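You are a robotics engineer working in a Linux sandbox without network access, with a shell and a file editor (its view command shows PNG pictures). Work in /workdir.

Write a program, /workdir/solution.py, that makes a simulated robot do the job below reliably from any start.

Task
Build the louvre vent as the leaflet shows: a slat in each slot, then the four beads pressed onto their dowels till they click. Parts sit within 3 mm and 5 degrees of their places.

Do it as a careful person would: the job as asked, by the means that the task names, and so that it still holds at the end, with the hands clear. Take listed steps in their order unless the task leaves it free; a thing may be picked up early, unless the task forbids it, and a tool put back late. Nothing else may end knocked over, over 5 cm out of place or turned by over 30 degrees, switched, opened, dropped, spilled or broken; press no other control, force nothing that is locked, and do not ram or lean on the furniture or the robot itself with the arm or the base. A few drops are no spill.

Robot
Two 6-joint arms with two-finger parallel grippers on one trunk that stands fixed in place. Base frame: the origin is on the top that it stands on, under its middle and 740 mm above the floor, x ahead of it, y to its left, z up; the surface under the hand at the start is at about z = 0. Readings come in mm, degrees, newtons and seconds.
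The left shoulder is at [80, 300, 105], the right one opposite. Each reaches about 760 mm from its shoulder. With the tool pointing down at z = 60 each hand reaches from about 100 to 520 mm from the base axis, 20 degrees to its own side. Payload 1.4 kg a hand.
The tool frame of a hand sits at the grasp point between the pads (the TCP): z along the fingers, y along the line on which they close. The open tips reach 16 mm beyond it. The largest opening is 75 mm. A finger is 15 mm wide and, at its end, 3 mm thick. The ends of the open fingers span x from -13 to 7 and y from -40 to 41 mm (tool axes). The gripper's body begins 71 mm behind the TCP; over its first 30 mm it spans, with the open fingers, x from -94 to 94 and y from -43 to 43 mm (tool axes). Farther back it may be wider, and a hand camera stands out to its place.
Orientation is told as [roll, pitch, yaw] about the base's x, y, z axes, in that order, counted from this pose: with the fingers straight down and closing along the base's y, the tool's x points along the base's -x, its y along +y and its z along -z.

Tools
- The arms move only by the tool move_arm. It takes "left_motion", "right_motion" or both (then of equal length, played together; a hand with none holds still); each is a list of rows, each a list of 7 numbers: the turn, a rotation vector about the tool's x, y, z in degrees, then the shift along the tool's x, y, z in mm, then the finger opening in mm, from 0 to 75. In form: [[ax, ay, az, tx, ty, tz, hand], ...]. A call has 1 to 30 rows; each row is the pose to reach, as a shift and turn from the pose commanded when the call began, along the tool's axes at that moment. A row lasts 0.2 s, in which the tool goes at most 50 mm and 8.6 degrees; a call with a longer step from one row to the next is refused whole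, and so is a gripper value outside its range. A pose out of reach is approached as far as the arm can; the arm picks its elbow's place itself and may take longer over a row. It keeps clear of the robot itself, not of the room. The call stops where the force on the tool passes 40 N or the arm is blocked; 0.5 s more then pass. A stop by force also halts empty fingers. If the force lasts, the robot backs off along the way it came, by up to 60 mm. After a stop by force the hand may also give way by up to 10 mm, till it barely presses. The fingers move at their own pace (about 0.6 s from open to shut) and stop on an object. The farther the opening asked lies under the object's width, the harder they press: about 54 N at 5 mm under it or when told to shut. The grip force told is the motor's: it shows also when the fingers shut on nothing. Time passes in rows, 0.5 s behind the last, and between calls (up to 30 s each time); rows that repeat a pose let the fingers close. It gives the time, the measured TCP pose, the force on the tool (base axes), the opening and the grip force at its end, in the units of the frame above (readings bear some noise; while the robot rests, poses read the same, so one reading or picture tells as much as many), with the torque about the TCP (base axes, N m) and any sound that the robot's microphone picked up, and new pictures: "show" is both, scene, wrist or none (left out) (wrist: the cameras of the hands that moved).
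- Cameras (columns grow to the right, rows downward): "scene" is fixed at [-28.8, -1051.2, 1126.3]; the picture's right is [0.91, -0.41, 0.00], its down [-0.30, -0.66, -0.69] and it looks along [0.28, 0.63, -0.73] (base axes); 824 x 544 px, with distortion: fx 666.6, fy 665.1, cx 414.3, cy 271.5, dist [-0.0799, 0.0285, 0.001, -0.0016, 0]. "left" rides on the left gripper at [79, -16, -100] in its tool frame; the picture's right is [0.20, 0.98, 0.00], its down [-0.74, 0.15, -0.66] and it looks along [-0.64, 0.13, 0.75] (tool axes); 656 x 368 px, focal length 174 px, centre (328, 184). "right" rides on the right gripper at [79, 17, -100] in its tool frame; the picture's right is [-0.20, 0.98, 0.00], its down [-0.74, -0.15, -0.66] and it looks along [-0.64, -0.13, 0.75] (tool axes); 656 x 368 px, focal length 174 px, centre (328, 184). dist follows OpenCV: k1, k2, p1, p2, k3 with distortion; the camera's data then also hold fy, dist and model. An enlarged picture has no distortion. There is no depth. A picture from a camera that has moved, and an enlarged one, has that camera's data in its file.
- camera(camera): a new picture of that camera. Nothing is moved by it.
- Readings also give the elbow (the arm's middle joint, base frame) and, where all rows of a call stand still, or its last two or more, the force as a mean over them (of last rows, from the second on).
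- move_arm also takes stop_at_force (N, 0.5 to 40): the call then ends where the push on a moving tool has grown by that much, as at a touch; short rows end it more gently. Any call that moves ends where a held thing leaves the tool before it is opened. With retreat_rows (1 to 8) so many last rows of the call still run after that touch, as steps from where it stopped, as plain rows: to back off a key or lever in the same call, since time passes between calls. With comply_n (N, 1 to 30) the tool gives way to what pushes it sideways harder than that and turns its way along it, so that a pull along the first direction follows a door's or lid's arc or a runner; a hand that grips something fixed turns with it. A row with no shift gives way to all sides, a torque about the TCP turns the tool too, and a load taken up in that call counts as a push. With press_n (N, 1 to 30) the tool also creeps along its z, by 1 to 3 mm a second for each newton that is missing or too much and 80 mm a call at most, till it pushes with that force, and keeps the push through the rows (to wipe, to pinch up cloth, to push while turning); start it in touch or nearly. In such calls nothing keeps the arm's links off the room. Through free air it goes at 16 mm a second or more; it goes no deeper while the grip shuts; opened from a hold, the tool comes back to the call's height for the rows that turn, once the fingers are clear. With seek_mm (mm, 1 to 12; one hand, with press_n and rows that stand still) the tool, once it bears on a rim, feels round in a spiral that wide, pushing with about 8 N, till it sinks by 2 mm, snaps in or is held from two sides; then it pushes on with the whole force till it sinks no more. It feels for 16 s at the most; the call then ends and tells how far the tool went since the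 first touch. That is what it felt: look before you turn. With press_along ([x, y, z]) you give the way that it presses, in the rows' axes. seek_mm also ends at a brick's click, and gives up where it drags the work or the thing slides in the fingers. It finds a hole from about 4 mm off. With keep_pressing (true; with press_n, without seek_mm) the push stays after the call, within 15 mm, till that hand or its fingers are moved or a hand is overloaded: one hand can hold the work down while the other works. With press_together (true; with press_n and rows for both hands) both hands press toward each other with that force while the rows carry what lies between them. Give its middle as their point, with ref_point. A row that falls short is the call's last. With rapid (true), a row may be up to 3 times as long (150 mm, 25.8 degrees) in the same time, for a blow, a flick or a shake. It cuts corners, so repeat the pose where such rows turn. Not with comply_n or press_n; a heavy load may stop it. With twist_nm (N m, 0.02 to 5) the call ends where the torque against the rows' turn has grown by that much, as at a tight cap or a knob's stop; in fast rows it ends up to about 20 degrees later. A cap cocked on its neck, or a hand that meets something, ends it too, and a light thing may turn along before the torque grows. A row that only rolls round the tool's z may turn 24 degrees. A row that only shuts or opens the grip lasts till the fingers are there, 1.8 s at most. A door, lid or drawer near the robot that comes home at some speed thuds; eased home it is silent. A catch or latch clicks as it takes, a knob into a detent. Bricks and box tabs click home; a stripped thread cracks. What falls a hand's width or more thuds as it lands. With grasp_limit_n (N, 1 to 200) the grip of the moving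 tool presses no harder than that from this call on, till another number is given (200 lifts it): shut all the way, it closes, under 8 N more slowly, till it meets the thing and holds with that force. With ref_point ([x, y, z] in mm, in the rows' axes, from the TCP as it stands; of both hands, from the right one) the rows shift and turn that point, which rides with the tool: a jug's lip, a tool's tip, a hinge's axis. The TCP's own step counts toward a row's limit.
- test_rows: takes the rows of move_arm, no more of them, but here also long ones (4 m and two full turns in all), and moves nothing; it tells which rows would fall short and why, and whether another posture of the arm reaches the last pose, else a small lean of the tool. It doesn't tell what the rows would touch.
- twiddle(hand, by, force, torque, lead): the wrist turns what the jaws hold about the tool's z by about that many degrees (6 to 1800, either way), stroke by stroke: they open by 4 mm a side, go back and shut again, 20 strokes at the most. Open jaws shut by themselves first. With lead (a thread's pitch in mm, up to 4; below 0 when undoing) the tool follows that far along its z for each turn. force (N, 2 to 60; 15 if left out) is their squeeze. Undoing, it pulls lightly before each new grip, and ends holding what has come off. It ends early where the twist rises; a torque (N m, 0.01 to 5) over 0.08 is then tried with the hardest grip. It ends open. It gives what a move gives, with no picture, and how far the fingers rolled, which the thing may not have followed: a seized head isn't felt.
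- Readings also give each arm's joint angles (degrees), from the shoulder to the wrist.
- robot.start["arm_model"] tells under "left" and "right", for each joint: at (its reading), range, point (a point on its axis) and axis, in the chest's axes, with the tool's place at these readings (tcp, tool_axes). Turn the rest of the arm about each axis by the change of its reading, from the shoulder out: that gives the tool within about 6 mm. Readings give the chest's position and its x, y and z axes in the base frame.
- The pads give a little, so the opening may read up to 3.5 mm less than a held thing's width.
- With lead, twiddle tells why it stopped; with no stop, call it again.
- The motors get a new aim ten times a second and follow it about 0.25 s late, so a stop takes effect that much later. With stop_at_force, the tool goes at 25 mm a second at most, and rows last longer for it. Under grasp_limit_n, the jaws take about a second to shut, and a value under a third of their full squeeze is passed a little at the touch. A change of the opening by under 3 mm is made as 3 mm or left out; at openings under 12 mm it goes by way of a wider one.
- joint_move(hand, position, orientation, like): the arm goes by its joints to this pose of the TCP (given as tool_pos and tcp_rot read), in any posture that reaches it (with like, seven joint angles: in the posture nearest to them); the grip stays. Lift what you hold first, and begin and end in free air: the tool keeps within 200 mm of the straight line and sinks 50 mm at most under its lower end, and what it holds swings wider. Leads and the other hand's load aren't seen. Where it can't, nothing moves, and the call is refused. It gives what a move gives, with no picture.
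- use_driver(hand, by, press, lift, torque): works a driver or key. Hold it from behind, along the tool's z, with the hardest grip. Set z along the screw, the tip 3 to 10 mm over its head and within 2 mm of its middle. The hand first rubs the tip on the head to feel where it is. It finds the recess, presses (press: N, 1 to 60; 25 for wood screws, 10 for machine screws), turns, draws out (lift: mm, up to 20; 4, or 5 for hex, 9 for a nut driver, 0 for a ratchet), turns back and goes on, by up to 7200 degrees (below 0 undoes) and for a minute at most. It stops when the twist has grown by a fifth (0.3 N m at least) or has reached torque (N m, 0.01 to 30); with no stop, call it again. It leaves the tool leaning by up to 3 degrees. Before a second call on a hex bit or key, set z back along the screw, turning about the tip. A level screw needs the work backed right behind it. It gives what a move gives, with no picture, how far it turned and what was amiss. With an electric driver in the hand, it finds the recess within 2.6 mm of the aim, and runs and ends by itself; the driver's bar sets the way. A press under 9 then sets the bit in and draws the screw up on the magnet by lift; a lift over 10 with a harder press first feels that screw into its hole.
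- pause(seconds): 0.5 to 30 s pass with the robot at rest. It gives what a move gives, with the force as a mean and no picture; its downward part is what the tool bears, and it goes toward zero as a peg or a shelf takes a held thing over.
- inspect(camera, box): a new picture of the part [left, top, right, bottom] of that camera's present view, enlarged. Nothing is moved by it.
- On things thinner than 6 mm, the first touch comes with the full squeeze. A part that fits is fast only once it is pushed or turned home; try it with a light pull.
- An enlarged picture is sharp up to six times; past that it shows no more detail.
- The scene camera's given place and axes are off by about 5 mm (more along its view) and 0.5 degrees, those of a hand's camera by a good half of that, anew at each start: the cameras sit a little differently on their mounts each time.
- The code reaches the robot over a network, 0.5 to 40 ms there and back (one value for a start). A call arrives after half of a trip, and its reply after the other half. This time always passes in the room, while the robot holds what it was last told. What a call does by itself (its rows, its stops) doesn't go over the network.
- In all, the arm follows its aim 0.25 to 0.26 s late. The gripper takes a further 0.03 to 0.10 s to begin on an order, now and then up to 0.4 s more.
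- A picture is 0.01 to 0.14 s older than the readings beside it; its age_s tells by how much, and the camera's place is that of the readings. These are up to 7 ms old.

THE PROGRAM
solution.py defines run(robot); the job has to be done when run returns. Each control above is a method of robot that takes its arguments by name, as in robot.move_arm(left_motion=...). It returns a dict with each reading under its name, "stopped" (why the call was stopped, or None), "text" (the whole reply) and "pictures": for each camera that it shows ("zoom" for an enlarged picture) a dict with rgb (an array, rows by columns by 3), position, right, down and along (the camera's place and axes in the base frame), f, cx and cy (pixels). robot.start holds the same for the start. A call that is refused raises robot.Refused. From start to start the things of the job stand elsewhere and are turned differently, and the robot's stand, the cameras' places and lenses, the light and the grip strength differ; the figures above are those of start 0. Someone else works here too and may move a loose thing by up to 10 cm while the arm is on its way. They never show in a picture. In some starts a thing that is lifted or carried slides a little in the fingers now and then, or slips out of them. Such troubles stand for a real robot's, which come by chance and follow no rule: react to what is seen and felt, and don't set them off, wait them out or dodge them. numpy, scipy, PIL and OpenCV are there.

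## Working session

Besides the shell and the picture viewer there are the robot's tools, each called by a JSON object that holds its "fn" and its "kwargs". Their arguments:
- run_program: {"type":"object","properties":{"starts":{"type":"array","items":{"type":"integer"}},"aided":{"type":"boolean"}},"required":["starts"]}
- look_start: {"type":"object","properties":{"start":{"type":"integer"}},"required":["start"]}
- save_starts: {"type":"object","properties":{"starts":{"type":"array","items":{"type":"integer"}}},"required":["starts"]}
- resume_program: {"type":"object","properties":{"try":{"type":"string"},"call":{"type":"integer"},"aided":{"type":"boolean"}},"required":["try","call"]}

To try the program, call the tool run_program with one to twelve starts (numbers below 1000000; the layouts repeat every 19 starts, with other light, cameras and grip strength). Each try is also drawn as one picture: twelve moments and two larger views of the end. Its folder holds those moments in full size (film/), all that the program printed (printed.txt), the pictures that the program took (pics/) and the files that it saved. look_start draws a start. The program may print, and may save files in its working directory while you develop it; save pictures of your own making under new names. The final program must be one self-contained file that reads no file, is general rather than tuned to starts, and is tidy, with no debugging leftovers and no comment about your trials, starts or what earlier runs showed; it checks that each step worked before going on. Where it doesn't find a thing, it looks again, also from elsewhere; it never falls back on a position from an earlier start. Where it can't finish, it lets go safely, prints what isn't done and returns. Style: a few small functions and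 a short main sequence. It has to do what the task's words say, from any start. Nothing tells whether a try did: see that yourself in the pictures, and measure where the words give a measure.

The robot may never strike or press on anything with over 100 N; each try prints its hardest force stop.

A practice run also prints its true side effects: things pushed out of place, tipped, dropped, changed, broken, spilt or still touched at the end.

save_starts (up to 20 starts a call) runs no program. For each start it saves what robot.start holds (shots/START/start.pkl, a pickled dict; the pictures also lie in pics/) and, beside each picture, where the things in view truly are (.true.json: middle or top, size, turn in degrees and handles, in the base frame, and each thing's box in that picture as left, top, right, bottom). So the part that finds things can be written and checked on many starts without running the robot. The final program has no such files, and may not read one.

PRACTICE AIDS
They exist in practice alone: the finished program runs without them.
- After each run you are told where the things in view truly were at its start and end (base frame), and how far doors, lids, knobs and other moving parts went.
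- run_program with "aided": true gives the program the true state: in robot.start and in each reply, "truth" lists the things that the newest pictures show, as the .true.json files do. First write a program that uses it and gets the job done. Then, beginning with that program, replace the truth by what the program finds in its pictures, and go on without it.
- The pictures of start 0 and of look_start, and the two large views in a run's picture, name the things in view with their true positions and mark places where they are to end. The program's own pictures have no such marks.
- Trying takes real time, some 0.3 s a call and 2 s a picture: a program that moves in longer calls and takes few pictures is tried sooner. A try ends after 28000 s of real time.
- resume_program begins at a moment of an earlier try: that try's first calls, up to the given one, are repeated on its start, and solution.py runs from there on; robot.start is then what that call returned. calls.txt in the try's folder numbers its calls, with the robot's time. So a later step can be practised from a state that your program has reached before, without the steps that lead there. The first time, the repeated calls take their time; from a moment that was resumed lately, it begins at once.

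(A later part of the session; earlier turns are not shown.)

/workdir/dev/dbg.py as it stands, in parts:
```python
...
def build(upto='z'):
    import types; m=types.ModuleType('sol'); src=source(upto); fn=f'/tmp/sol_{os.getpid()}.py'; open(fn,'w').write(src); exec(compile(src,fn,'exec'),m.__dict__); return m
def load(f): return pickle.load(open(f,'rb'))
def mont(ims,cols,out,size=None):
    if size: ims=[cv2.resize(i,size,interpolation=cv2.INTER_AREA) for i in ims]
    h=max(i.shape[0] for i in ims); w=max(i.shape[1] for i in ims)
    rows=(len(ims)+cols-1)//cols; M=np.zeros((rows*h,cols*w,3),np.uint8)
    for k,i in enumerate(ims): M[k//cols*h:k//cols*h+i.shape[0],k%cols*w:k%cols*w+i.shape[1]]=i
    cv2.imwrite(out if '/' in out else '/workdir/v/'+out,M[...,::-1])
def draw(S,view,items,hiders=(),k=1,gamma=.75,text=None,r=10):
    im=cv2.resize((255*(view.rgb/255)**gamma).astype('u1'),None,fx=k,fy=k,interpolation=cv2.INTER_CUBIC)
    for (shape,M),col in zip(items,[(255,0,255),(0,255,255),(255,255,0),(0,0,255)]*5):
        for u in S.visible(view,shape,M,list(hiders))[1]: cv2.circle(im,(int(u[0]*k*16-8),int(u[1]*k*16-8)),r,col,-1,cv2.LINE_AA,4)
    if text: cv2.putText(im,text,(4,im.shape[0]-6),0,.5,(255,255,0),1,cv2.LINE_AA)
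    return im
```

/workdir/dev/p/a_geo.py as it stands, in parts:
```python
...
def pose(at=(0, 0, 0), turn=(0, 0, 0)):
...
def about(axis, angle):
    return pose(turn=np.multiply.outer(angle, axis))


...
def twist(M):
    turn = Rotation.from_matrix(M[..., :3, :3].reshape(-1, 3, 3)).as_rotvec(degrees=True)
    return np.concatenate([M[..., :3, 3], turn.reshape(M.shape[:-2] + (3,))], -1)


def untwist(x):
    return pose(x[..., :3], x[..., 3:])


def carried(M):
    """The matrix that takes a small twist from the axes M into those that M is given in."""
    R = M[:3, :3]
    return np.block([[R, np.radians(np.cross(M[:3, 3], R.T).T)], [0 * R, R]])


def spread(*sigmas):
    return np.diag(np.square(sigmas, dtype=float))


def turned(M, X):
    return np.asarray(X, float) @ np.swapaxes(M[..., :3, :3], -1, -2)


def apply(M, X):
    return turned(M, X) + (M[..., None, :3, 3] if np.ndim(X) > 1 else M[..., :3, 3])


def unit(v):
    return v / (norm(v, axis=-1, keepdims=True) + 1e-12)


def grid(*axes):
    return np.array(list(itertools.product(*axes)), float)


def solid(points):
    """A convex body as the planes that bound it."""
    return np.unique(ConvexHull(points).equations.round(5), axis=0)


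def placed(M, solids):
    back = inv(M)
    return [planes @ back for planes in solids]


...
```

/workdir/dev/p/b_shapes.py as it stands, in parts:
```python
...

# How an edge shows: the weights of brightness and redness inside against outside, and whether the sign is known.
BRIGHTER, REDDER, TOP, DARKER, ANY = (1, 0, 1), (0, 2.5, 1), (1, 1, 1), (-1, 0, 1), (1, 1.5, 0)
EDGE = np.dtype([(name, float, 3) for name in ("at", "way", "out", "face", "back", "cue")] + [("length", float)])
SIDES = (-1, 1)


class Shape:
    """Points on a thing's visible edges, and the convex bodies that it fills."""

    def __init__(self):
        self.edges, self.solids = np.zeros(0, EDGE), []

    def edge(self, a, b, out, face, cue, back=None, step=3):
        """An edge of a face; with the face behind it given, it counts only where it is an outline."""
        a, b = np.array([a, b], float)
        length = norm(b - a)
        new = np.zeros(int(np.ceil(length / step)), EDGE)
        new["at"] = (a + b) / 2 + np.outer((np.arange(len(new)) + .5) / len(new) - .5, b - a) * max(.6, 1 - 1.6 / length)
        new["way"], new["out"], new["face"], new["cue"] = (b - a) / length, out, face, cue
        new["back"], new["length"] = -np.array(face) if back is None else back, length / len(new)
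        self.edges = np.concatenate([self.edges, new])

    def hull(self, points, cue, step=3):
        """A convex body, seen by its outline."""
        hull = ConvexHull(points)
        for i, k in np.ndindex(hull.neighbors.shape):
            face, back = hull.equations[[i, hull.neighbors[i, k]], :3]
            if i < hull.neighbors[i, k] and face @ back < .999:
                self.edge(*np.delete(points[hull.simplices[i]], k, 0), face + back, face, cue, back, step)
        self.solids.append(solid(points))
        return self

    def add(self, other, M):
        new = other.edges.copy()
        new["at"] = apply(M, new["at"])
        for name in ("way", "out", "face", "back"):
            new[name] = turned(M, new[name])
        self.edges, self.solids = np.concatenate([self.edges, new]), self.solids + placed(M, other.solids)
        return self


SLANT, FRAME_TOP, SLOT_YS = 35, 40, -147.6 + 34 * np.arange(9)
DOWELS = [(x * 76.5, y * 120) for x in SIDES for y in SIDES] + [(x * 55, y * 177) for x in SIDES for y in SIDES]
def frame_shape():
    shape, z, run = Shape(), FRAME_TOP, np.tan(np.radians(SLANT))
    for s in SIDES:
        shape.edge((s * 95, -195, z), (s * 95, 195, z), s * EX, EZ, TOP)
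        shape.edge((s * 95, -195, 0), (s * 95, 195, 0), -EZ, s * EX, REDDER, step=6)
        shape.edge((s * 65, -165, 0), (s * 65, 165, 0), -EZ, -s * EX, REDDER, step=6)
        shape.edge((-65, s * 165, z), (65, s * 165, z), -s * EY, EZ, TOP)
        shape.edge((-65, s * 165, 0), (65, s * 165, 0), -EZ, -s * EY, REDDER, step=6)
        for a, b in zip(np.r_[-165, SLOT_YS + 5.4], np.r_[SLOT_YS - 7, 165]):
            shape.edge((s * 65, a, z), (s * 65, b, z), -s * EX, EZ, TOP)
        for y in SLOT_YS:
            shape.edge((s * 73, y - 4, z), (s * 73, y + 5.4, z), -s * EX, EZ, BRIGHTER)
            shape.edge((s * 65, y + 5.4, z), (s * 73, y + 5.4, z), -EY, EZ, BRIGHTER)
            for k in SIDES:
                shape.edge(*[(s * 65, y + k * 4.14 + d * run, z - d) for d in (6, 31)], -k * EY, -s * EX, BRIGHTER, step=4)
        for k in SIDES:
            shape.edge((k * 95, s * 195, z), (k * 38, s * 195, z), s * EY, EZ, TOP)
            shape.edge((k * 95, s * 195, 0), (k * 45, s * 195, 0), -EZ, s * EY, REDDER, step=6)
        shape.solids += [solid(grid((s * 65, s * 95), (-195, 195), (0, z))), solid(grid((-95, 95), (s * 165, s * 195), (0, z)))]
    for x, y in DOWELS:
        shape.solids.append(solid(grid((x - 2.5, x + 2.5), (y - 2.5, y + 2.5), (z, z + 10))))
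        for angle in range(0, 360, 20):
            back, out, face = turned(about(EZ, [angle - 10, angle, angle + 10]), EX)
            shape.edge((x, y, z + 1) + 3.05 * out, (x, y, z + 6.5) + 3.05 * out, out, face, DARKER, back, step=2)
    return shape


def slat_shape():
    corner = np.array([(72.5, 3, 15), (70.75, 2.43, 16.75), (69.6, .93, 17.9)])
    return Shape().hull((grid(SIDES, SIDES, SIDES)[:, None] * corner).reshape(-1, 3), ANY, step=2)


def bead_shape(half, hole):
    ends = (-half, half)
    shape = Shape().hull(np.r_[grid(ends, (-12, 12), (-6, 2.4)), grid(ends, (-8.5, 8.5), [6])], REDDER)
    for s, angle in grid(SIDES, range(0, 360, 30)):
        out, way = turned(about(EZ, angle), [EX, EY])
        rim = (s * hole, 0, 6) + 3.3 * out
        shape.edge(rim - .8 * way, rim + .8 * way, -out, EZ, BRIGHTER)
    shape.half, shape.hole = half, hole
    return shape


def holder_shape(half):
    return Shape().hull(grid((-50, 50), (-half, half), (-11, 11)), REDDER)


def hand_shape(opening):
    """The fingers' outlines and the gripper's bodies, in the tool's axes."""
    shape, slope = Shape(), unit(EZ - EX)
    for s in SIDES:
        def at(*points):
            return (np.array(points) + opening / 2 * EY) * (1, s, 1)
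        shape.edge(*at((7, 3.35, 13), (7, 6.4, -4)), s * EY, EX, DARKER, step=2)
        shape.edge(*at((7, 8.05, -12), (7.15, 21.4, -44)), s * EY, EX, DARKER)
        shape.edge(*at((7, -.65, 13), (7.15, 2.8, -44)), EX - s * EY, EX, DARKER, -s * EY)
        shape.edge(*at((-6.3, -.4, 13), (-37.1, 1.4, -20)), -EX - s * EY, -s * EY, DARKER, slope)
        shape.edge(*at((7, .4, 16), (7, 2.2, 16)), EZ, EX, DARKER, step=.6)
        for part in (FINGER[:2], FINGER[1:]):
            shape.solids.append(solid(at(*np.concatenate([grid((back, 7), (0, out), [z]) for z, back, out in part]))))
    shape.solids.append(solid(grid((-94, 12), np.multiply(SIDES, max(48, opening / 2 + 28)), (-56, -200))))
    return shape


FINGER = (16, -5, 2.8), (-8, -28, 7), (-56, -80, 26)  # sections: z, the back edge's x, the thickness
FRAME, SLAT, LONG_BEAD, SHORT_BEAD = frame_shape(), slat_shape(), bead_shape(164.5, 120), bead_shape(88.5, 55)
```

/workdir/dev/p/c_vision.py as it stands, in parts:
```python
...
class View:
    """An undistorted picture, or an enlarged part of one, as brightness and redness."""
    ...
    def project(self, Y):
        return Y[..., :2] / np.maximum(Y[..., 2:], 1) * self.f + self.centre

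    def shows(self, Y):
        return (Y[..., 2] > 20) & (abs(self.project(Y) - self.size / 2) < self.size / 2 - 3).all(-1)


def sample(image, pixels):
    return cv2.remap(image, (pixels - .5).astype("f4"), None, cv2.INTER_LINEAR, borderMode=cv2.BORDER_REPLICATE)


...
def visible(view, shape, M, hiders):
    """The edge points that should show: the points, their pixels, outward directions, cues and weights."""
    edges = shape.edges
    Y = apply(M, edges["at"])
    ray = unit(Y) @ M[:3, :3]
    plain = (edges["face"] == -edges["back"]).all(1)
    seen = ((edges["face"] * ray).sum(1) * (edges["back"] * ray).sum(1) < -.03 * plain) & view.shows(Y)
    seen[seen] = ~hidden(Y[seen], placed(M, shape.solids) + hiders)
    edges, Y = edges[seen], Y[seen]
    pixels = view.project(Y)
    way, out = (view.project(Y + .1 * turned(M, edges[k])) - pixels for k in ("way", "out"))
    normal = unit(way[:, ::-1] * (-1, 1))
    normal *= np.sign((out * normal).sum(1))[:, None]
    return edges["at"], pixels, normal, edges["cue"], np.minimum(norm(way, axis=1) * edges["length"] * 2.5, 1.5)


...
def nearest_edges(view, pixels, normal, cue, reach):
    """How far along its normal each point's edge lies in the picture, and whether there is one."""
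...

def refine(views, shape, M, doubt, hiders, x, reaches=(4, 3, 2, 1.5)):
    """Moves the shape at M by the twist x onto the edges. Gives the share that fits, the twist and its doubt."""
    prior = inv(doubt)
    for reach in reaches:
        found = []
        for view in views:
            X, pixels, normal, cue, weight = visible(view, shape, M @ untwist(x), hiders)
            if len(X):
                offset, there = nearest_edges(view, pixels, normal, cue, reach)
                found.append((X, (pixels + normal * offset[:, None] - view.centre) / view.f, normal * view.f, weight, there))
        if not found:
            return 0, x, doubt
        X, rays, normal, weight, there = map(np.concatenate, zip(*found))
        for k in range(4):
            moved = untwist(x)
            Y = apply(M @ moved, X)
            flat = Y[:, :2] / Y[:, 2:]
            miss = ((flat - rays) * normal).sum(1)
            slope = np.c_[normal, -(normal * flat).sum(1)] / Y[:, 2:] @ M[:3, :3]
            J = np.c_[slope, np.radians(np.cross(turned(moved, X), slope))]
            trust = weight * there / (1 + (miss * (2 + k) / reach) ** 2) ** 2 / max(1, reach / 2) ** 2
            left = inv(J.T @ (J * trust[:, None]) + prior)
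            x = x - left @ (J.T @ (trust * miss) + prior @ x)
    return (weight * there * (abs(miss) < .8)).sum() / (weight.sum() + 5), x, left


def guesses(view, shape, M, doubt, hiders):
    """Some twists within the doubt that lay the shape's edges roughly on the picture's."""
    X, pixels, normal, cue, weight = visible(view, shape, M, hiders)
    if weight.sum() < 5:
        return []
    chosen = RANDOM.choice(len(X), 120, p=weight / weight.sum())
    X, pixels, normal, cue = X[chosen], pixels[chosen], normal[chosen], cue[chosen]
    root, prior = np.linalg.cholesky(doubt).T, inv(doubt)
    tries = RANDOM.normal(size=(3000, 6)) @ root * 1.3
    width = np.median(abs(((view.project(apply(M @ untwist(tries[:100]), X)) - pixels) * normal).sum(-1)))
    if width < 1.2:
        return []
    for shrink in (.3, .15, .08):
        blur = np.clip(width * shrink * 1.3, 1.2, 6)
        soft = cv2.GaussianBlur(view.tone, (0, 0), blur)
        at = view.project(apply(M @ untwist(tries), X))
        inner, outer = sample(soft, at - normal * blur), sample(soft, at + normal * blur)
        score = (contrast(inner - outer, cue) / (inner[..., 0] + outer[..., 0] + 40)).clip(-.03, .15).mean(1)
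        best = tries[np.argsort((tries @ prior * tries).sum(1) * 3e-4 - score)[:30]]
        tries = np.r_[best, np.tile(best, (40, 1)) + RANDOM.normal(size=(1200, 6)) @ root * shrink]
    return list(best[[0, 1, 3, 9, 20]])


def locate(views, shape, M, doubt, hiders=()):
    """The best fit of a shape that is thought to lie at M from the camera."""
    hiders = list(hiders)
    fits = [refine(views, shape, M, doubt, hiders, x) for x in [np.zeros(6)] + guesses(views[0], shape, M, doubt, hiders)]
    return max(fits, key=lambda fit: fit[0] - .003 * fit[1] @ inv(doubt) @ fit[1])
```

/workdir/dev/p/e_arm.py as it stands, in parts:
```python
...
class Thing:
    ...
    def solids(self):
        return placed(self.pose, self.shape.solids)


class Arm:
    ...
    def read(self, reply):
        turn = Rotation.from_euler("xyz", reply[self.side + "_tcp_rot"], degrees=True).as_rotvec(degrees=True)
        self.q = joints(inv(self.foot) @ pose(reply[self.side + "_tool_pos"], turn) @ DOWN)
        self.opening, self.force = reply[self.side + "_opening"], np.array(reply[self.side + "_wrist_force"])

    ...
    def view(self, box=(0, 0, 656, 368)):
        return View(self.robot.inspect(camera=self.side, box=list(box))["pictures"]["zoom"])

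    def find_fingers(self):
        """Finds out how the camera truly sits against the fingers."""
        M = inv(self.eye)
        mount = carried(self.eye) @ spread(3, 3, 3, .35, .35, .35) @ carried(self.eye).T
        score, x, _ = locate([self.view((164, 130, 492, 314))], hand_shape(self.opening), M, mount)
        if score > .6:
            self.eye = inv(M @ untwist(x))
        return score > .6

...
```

```bash
cd /workdir/dev; ls -l --time-style=full-iso ../runs/009_start*/survey.pkl | awk '{print $7}' | cut -c1-8 | tr '\n' ' '; python3 -c "
from dbg import *
D=[load(f'../runs/009_start{i}/survey.pkl') for i in range(10)]
for p in [D[0]['full']]+D[0]['tiles']: print(p['rgb'].shape,p['f'],p['cx'],p['cy'],p['along'],p['rgb'].mean())
mont([d['full']['rgb'] for d in D[:9]],3,'a.png',(618,408))
mont([w[3]['rgb'] for w in D[5]['w']],3,'b.png')
"
```

```text
10:16:22 10:16:00 10:15:58 10:16:20 10:16:39 10:16:21 10:16:00 10:16:41 10:15:57 10:16:22 (543, 824, 3) 637.6 412.7 271.5 [ 0.28  0.63 -0.73] 174.16934565848368
(543, 824, 3) 1529.1 767.0 448.5 [ 0.28  0.63 -0.73] 156.89918840553798
(543, 824, 3) 1516.7 765.1 -92.5 [ 0.28  0.63 -0.73] 166.84483824730165
(543, 824, 3) 1510.6 -53.8 448.1 [ 0.28  0.63 -0.73] 146.60122804508097
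(543, 824, 3) 1501.9 -52.8 -91.6 [ 0.28  0.63 -0.73] 172.97372412642218
```

View /workdir/v/a.png

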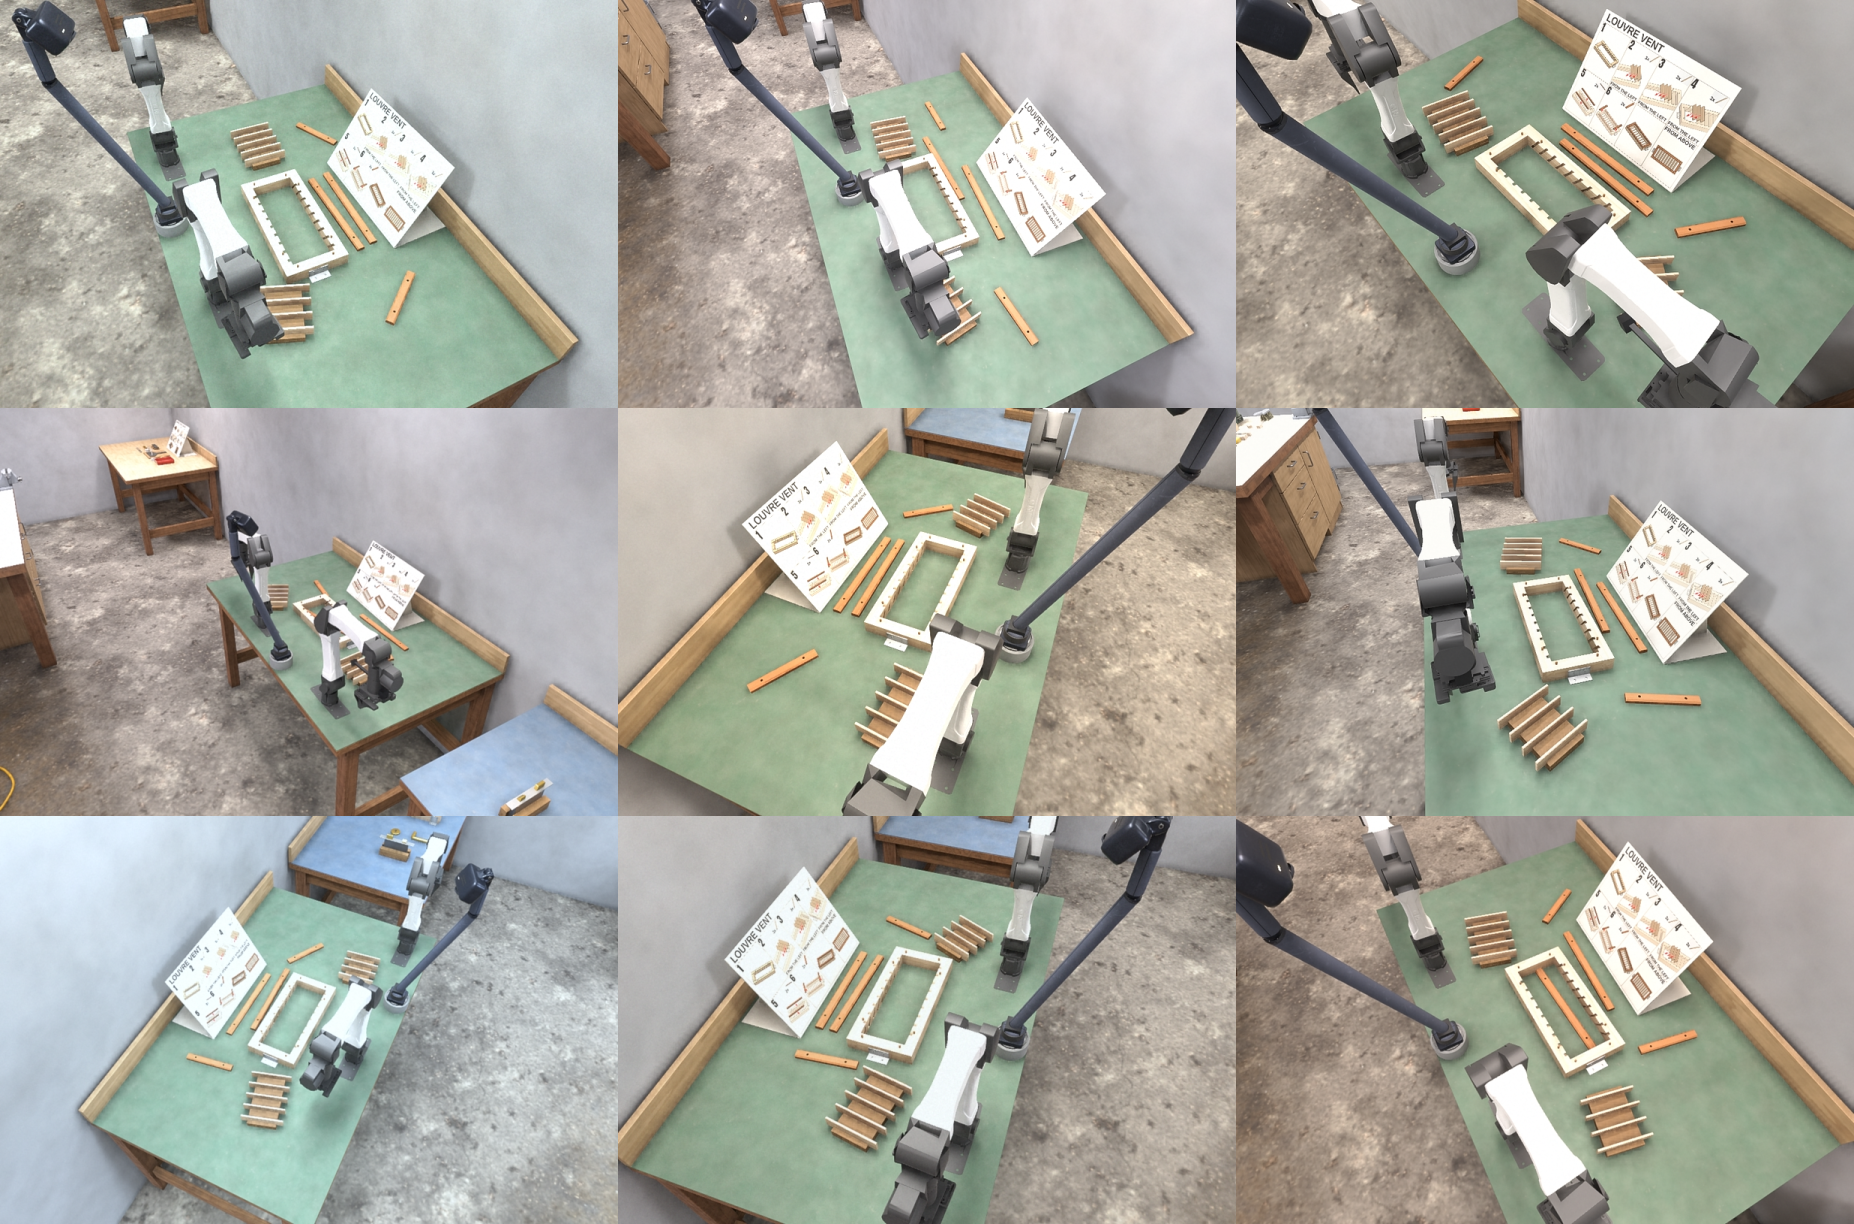

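View /workdir/v/b.png

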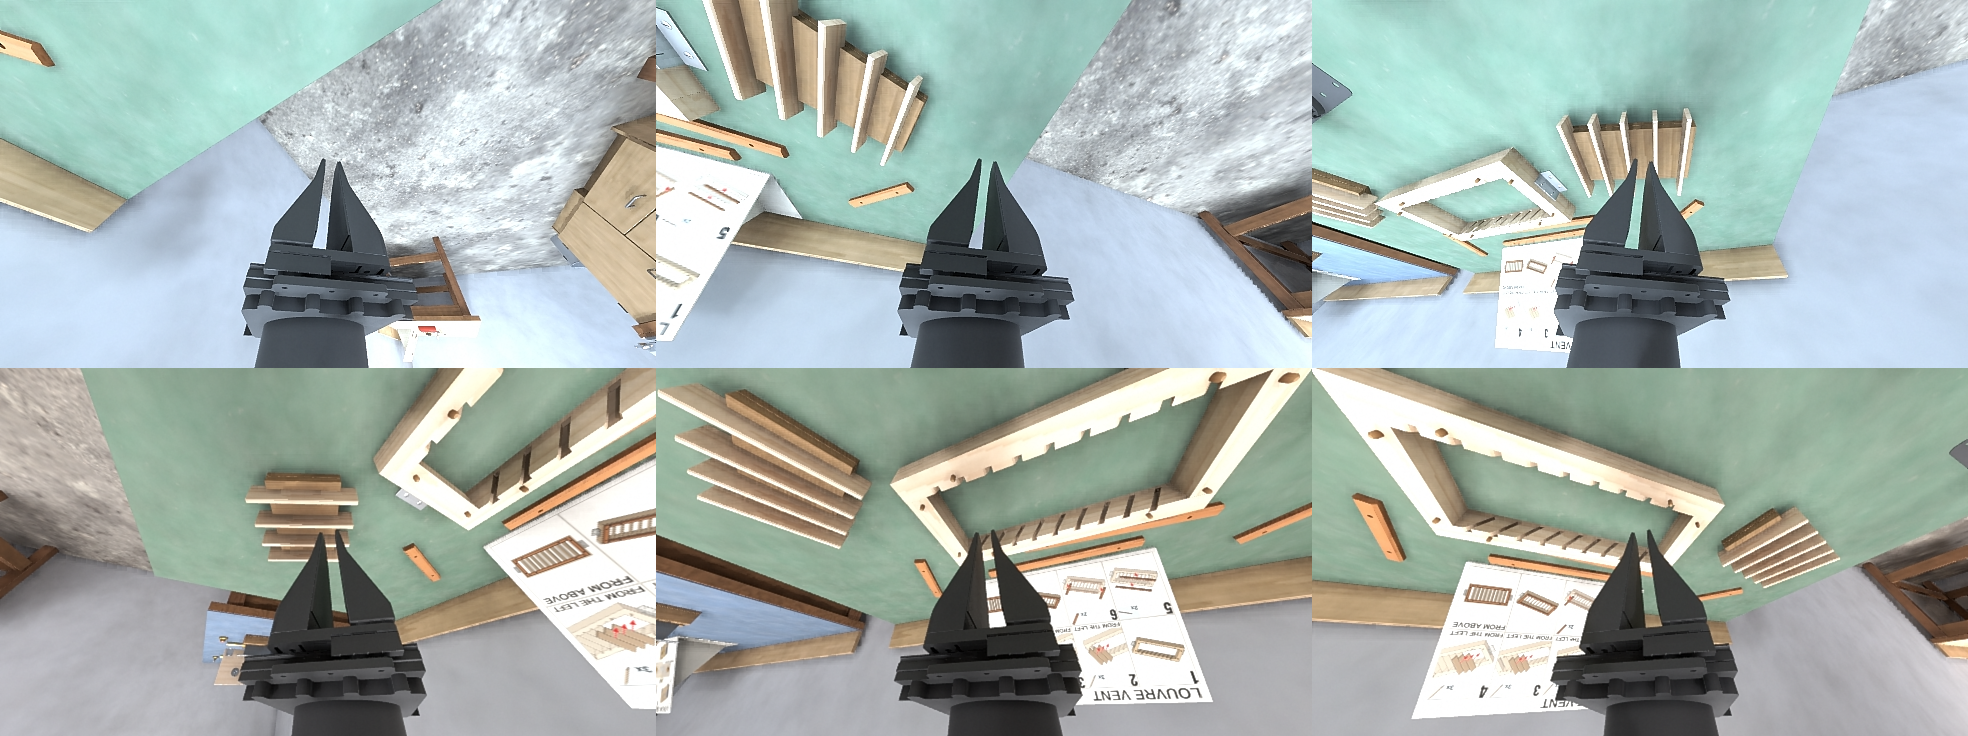

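```bash
cd /workdir/dev; python3 - <<'E'
s=open('p/b_shapes.py').read()
a=s.index('# How an edge shows'); b=s.index('SLANT, FRAME_TOP')
s=s[:a]+'''# How an edge shows: the weights of brightness and redness inside against outside, and whether the sign is known.
BRIGHTER, REDDER, TOP, DARKER, ANY = (1, 0, 1), (0, 2.5, 1), (1, 1, 1), (-1, 0, 1), (1, 1.5, 0)
EDGE = np.dtype([(k, float, 3) for k in ("at", "way", "out", "face", "back", "cue")] + [("length", float), ("weight", float)])
SIDES = (-1, 1)


class Shape:
    """Points on a thing's visible edges, and the convex bodies that it fills."""

    def __init__(self, name):
        self.name, self.edges, self.solids = name, np.zeros(0, EDGE), []

    def edge(self, a, b, out, face, cue, back=None, step=3, weight=1):
        """An edge of a face; with the face behind it given, it counts only where it is an outline."""
        a, b = np.array([a, b], float)
        length = norm(b - a)
        new = np.zeros(int(np.ceil(length / step)), EDGE)
        new["at"] = (a + b) / 2 + np.outer((np.arange(len(new)) + .5) / len(new) - .5, b - a) * max(.6, 1 - 1.6 / length)
        new["way"], new["out"], new["face"], new["cue"] = (b - a) / length, out, face, cue
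        new["back"], new["length"], new["weight"] = -np.array(face) if back is None else back, length / len(new), weight
        self.edges = np.concatenate([self.edges, new])

    def hull(self, points, cue, step=3):
        """A convex body, seen by its outline. Short edges count more, as they alone tell where a bar ends."""
        hull = ConvexHull(points)
        for i, k in np.ndindex(hull.neighbors.shape):
            face, back = hull.equations[[i, hull.neighbors[i, k]], :3]
            if i < hull.neighbors[i, k] and face @ back < .999:
                a, b = np.delete(points[hull.simplices[i]], k, 0)
                self.edge(a, b, face + back, face, cue, back, step, 1 if norm(a - b) > 50 else 2.5)
        self.solids.append(solid(points))
        return self

    def add(self, other, M):
        new = other.edges.copy()
        new["at"] = apply(M, new["at"])
        for name in ("way", "out", "face", "back"):
            new[name] = turned(M, new[name])
        self.edges, self.solids = np.concatenate([self.edges, new]), self.solids + placed(M, other.solids)


'''+s[b:]
s=s.replace('shape, z, run = Shape(),','shape, z, run = Shape("frame"),').replace('return Shape().hull((grid(SIDES','return Shape("slat").hull((grid(SIDES')
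s=s.replace('def bead_shape(half, hole)','def bead_shape(name, half, hole)').replace('shape = Shape().hull(np.r_','shape = Shape(name).hull(np.r_').replace('Shape(), unit(EZ - EX)','Shape("hand"), unit(EZ - EX)')
s=s.replace('shape.edge(rim - .8 * way, rim + .8 * way, -out, EZ, BRIGHTER)','shape.edge(rim - .8 * way, rim + .8 * way, -out, EZ, BRIGHTER, weight=2.5)')
a=s.index('def holder_shape('); b=s.index('def hand_shape')
s=s[:a]+'''def holder_shape(grooves, places=()):
    """A holder's block, with slats standing at these places along it."""
    shape = Shape("holder").hull(grid((-50, 50), np.multiply(SIDES, 21 * grooves - 5), (0, 22)), REDDER)
    for y in places:
        shape.add(SLAT, pose((0, y, 28)))
    return shape


def leaflet_shape():
    shape = Shape("leaflet")
    corners = np.array([(0, -210, 1), (0, 210, 1), (190, 210, 265), (190, -210, 265)], float)
    face = unit(np.cross(corners[2] - corners[1], EY))
    for a, b in zip(corners, np.roll(corners, -1, 0)):
        shape.edge(a, b, (a + b) / 2 - corners.mean(0), face, BRIGHTER, step=6)
    shape.solids.append(solid(np.r_[corners, corners * (1, 1, 0)]))
    return shape


'''+s[b:]
s=s.replace('FRAME, SLAT, LONG_BEAD, SHORT_BEAD = frame_shape(), slat_shape(), bead_shape(164.5, 120), bead_shape(88.5, 55)','''FRAME, SLAT, LEAFLET = frame_shape(), slat_shape(), leaflet_shape()
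LONG_BEAD, SHORT_BEAD = bead_shape("long bead", 164.5, 120), bead_shape("short bead", 88.5, 55)''')
open('p/b_shapes.py','w').write(s)

s=open('p/c_vision.py').read()
s=s.replace('''np.minimum(norm(way, axis=1) * edges["length"] * 2.5, 1.5)''','''edges["weight"] * (norm(way, axis=1) * edges["length"] * 2.5).clip(max=1.5)''')
a=s.index('def refine('); b=s.index('def guesses')
s=s[:a]+'''def refine(view, shape, M, doubt, hiders, x):
    """Moves the shape at M by a twist onto the edges. Gives the share that fits, the twist and its doubt."""
    prior = inv(doubt)
    for reach in (4, 3, 2, 1.5):
        X, pixels, normal, cue, weight = visible(view, shape, M @ untwist(x), hiders)
        if not len(X):
            return 0, x, doubt
        offset, there = nearest_edges(view, pixels, normal, cue, reach)
        found = pixels + normal * offset[:, None]
        for k in range(4):
            Y = apply(M @ untwist(x), X)
            miss = ((view.project(Y) - found) * normal).sum(1)
            slope = view.f * np.c_[normal, -(normal * Y[:, :2]).sum(1) / Y[:, 2]] / Y[:, 2:] @ M[:3, :3]
            J = np.c_[slope, np.radians(np.cross(turned(untwist(x), X), slope))]
            trust = weight * there / (1 + (miss * (2 + k) / reach) ** 2) ** 2 / max(1, reach / 2) ** 2
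            left = inv(J.T @ (J * trust[:, None]) + prior)
            x = x - left @ (J.T @ (trust * miss) + prior @ x)
    return (weight * there * (abs(miss) < .8)).sum() / (weight.sum() + 8), x, left


'''+s[b:]
s=s.replace('''    width = np.median(abs(((view.project(apply(M @ untwist(tries[:100]), X)) - pixels) * normal).sum(-1)))
    if width < 1.2:''','''    width = np.quantile(abs(((view.project(apply(M @ untwist(tries[:100]), X)) - pixels) * normal).sum(-1)).mean(0), .9)
    if width < 1.5:''')
a=s.index('def locate(')
s=s[:a]+'''def locate(view, shape, M, doubt, hiders):
    """The best fit of a shape that is thought to lie at M from the camera."""
    fits = [refine(view, shape, M, doubt, hiders, x) for x in [np.zeros(6)] + guesses(view, shape, M, doubt, hiders)]
    return max(fits, key=lambda fit: fit[0] - .003 * fit[1] @ inv(doubt) @ fit[1])


BENCH_XS, BENCH_YS, CELL = np.arange(20, 720, 3), np.arange(-780, 780, 3), 3


def spots(view, camera, level, cue, bars, yaws, count=8):
    """Where on the bench a pattern of level bars (middle x, y, half length, half width) shows best."""
    Y = apply(inv(camera), np.stack(np.broadcast_arrays(BENCH_XS, BENCH_YS[:, None], level), -1))
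    tone = cv2.GaussianBlur(sample(cv2.GaussianBlur(view.tone, (0, 0), .7), view.project(Y)), (0, 0), .8)
    slopes = np.array(np.gradient(tone @ cue[:2])[::-1]) / (tone[..., 0] + 20) * view.shows(Y)
    slopes = (slopes / (norm(slopes, axis=0) + .04)).astype("f4")
    corners = [[(x + a * abs(dx), y + b * abs(dy), 0) for a, b in ((-1, -1), (1, -1), (1, 1), (-1, 1))[::int(np.sign(dx))]]
               for x, y, dx, dy in bars]
    sides = [(np.array(bar[i - 1]), np.array(bar[i])) for bar in corners for i in range(4)]
    points = np.concatenate([np.linspace(a, b, int(norm(b - a)) + 1) for a, b in sides])
    inward = np.concatenate([[np.cross(EZ, unit(b - a)) * (1 if norm(b - a) > 50 else 2.5)] * (int(norm(b - a)) + 1) for a, b in sides])
    half, scores = int(norm(points, axis=1).max() / CELL) + 1, []
    for turn in about(EZ, yaws):
        column, row = np.rint(turned(turn, points)[:, :2].T / CELL).astype(int) + half
        kernels = np.zeros((2 * half + 1, 2 * half + 1, 3), "f4")
        np.add.at(kernels, (row, column), turned(turn, inward) / len(points))
        scores.append(sum(cv2.filter2D(slopes[k], -1, kernels[..., k], borderType=cv2.BORDER_CONSTANT) for k in (0, 1)))
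    best, yaw = np.max(scores, 0), yaws[np.argmax(scores, 0)]
    peaks = np.argwhere(best == cv2.dilate(best, np.ones((11, 11))))
    peaks = peaks[np.argsort(-best[tuple(peaks.T)])[:count]]
    return [pose((BENCH_XS[j], BENCH_YS[i], 0), (0, 0, yaw[i, j])) for i, j in peaks if best[i, j] > .12]

'''
open('p/c_vision.py','w').write(s)
s=open('p/e_arm.py').read()
s=s.replace('locate([self.view((164, 130, 492, 314))], hand_shape(self.opening), M, mount)','locate(self.view((164, 130, 492, 314)), hand_shape(self.opening), M, mount, [])').replace('views','view')
open('p/e_arm.py','w').write(s)
E
cat > truth.py <<'E'
import json,numpy as np
FR={0:(330,-150),1:(235,-150),2:(285,0),3:(340,150),4:(285,-100),5:(335,-250),6:(335,250),7:(335,-50),8:(335,-50),9:(335,-50),10:(325,-50),11:(335,-100),12:(285,-200),13:(285,-100),14:(335,-50),15:(335,-70),16:(285,-50),17:(325,-50),18:(285,-100)}
def things(i):
    th={}
    for c in ['scene','left','right']:
        for t in json.load(open(f'/workdir/shots/{i%19}/pics/000_{c}.true.json'))['things']: th[(t['name'],tuple(t['centre']))]=t
    out={}
    for t in th.values():
        n=t['name']; x,y,z=t['centre']; yaw=t['yaw']+(0 if n=='long bead' else 90)
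        if n=='slat holder': n='holder%d'%(5 if t['size'][0]>180 else 4)
        if n=='leaflet': x-=96*np.cos(np.radians(yaw)); y-=96*np.sin(np.radians(yaw))
        out.setdefault(n,[]).append((x,y,yaw))
    out['frame']=[(*FR[i%19],0)]
    out.setdefault('leaflet',[(FR[i%19][0]+236,FR[i%19][1],0)])
    return out
E
cat > t4.py <<'E'
from dbg import *; import truth; S=build('e'); globals().update({k:v for k,v in S.__dict__.items() if not k.startswith('__')})
def H(n): ys=42*(np.arange(n)-(n-1)/2); return holder_shape(n,ys),pose(),46,TOP,[(0,y,72,3) for y in ys],np.arange(-90,90,3)
K={'frame':(FRAME,pose(),40,TOP,[(0,0,95,195),(0,0,-65,165)],np.arange(-90,90,2)),'leaflet':(LEAFLET,pose(),0,BRIGHTER,[(15,0,15,210)],np.arange(-44,45,2)),'holder5':H(5),'holder4':H(4),
 'long bead':(LONG_BEAD,pose([0,0,6]),7,REDDER,[(0,0,164,12)],np.arange(-90,90,2)),'short bead':(SHORT_BEAD,pose([0,0,6]),7,REDDER,[(0,0,88,12)],np.arange(-90,90,3))}
for i in map(int,sys.argv[1:]):
    D=load(f'../runs/009_start{i}/survey.pkl'); v=View(D['full']); cam=v.camera; T=truth.things(i); t0=time.time()
    for n,(sh,rest,level,cue,bars,yaws) in K.items():
        out=[]
        for M in spots(v,cam,level,np.array(cue),bars,yaws,6):
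            M=M@rest; C=inv(cam)@M; A=carried(inv(C)); doubt=spread(3,3,1,.2,.2,1.5)+(A@spread(5,5,10,.5,.5,.5)@A.T if n=='frame' else spread(0,15*(n=='leaflet'),2,.3,.3,0))
            s,x,_=locate(v,sh,C,doubt,[]); M=M@untwist(x); e=min((M[:2,3]-t[:2] for t in T[n]),key=norm); out.append((s,e,M,C@untwist(x)))
        print(i,n,' '.join(f'{s:.2f}'+(f'*({e[0]:.0f},{e[1]:.0f},{M[2,3]:.0f})' if norm(e)<30 else '') for s,e,M,_ in out))
        if n=='frame':
            s,e,M,C=max(out,key=lambda o:o[0]); cam=pose([*M[:2,3],0],[0,0,twist(M)[5]])@inv(C)
            print('   flip',round(locate(v,sh,C@about(EZ,180),spread(1,1,1,.2,.2,.2),[])[0],2),twist(M)[5].round(1))
    print(round(time.time()-t0,1),'s')
E
python3 t4.py 0 1 2 3 4 & python3 t4.py 5 6 7 8 9 > /tmp/o; wait; cat /tmp/o
```

```text
0 frame 0.97*(-9,5,4) 0.96*(-9,4,4) 0.52 0.56 0.97*(-9,5,4) 0.86*(-9,4,4)
   flip 0.75 0.0
0 leaflet 0.31 0.26 0.31 0.29 0.30 0.27
0 holder5 0.79*(-16,1,-2) 0.68 0.70 0.60 0.54 0.55
0 holder4 0.81 0.75 0.67*(-15,4,0) 0.63 0.55 0.58
0 long bead 0.90*(-13,7,6) 0.91*(-13,6,7) 0.41 0.43 0.53 0.35
0 short bead 0.89*(-14,6,6) 0.81*(-12,9,7) 0.62 0.62 0.65 0.52
6.8 s
1 frame 0.65*(-0,5,7) 0.23 0.32 0.29 0.30 0.19
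   flip 0.51 0.3
1 leaflet 0.25 0.23 0.20 0.21 0.37*(3,14,-0) 0.16
1 holder5 0.80*(-3,2,-2) 0.68 0.65 0.54 0.52 0.44
1 holder4 0.76 0.77 0.63 0.68 0.61*(2,5,-1) 0.43
1 long bead 0.90*(1,7,6) 0.69*(1,8,6) 0.43 0.38 0.30 0.43
1 short bead 0.90*(1,6,7) 0.83*(0,9,7) 0.41 0.61 0.66 0.39
6.4 s
2 frame 0.81*(7,2,16) 0.80*(8,3,15) 0.57 0.59 0.63 0.20
   flip 0.61 0.0
2 leaflet 0.23 0.25 0.28 0.28 0.28 0.21
2 holder5 0.94*(7,3,1) 0.73 0.74 0.61 0.59 0.42
2 holder4 0.83 0.92 0.71 0.68 0.40 0.43
2 long bead 0.60*(7,4,6) 0.88*(8,4,6) 0.31 0.42 0.41 0.39
2 short bead 0.80*(7,3,6) 0.83*(8,5,7) 0.46 0.63 0.28 0.54
7.8 s
3 frame 0.20*(-4,5,1) 0.33*(20,8,-1) 0.20 0.21 0.21 0.21
   flip 0.29 2.6
3 leaflet 0.25 0.11 0.23 0.37 0.10 0.11
3 holder5 0.57*(18,4,-2) 0.53 0.36 0.54 0.32 0.56
3 holder4 0.49*(13,5,2) 0.51 0.63 0.27 0.45 0.27
3 long bead 0.83*(21,8,7) 0.36 0.34 0.39 0.35 0.37
3 short bead 0.49 0.35 0.50 0.51 0.51 0.52
5.6 s
4 frame 0.81*(-4,7,7) 0.81*(-5,9,9) 0.41 0.82*(-4,7,7) 0.46 0.24
   flip 0.73 -0.3
4 leaflet 0.25 0.28 0.28 0.22 0.27 0.21
4 holder5 0.73 0.75 0.50*(-4,6,-1) 0.27 0.62 0.49
4 holder4 0.88*(-6,10,2) 0.60 0.71 0.46 0.47 0.25
4 long bead 0.88*(-1,3,6) 0.89*(-2,3,6) 0.60 0.39 0.38 0.42
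4 short bead 0.87*(-3,5,7) 0.86*(-4,5,7) 0.64 0.64 0.52 0.49
7.2 s
5 frame 0.96*(4,-1,7) 0.96*(4,-2,8) 0.42 0.54 0.26 0.45
   flip 0.72 -0.1
5 leaflet 0.22 0.28 0.20 0.19 0.25 0.20
5 holder5 0.71 0.78 0.94*(5,-1,1) 0.69 0.70 0.51
5 holder4 0.92*(4,-0,0) 0.93 0.65 0.77 0.63 0.67
5 long bead 0.91*(5,-0,6) 0.86*(5,-0,5) 0.42 0.44 0.44 0.37
5 short bead 0.90*(4,-1,6) 0.74*(5,-2,7) 0.63 0.62 0.45 0.59
7.0 s
6 frame 0.79*(-0,-2,8) 0.78*(1,-3,5) 0.64*(-7,17,28) 0.43 0.79*(-1,0,12) 0.32
   flip 0.81 -0.3
6 leaflet 0.34 0.29 0.31 0.30 0.24 0.30
6 holder5 0.93*(1,-2,1) 0.71 0.68 0.59 0.66 0.64
6 holder4 0.84 0.89 0.82*(-1,-1,1) 0.65 0.62 0.63
6 long bead 0.89*(1,-3,6) 0.89*(1,-4,6) 0.61 0.43 0.71 0.72
6 short bead 0.86*(2,-4,6) 0.84*(-1,-4,6) 0.63 0.62 0.51 0.52
5.8 s
7 frame 0.87*(9,12,4) 0.54 0.87*(9,14,6) 0.50 0.42 0.87*(9,12,4)
   flip 0.83 0.3
7 leaflet 0.29 0.23 0.26 0.25 0.23 0.23
7 holder5 0.91*(7,11,1) 0.67*(0,-30,1) 0.65 0.75 0.71 0.53
7 holder4 0.82 0.85 0.91*(11,12,1) 0.61 0.60 0.62*(-7,-25,2)
7 long bead 0.88*(10,13,6) 0.91*(10,13,5) 0.34 0.52 0.53 0.45
7 short bead 0.89*(7,12,6) 0.78*(10,14,7) 0.66 0.65 0.62 0.62
7.6 s
8 frame 0.96*(-0,8,5) 0.93*(-1,6,7) 0.67*(-1,-27,7) 0.55 0.26 0.21
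   flip 0.76 -0.1
8 leaflet 0.36 0.27 0.35 0.33 0.31 0.28
8 holder5 0.93*(2,8,1) 0.64 0.62 0.71 0.71 0.41
8 holder4 0.85*(0,9,-1) 0.94 0.80 0.54 0.50 0.66
8 long bead 0.90*(1,9,5) 0.73*(-0,20,7) 0.69*(2,-16,6) 0.70 0.61 0.40
8 short bead 0.81*(-2,9,6) 0.76*(1,9,6) 0.62 0.72 0.61 0.62
7.5 s
9 frame 0.84*(4,8,9) 0.84*(3,10,11) 0.60 0.55 0.84*(5,8,9) 0.81*(6,7,6)
   flip 0.71 0.5
9 leaflet 0.23 0.23 0.24 0.21 0.41 0.25
9 holder5 0.57*(1,8,0) 0.75 0.57 0.41 0.39 0.55
9 holder4 0.67*(6,13,-1) 0.54 0.49 0.61 0.36 0.67
9 long bead 0.61*(4,9,6) 0.90*(5,9,6) 0.57 0.40 0.40 0.39
9 short bead 0.90*(2,10,6) 0.87*(7,11,7) 0.52 0.33 0.50 0.52
7.4 s
```

```bash
cd /workdir/dev; cat > t5.py <<'E'
from dbg import *; import truth; S=build('e'); globals().update({k:v for k,v in S.__dict__.items() if not k.startswith('__')})
ims=[]
for i,d in((5,(5,-1)),(8,(1,9)),(4,(-2,3)),(7,(10,13))):
    D=load(f'../runs/009_start{i}/survey.pkl'); v=View(D['full']); x,y,yaw=truth.things(i)['leaflet'][0]
    M=inv(v.camera)@pose([x+d[0],y+d[1],0],[0,0,yaw]); im=draw(S,v,[(LEAFLET,M)],k=1,gamma=1.5,r=14); u=v.project(apply(M,[95,0,130])).astype(int)
    ims.append(im[max(0,u[1]-150):u[1]+150,u[0]-180:u[0]+180])
mont(ims,4,'a.png')
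E
python3 t5.py
```

```text
(no output)
```

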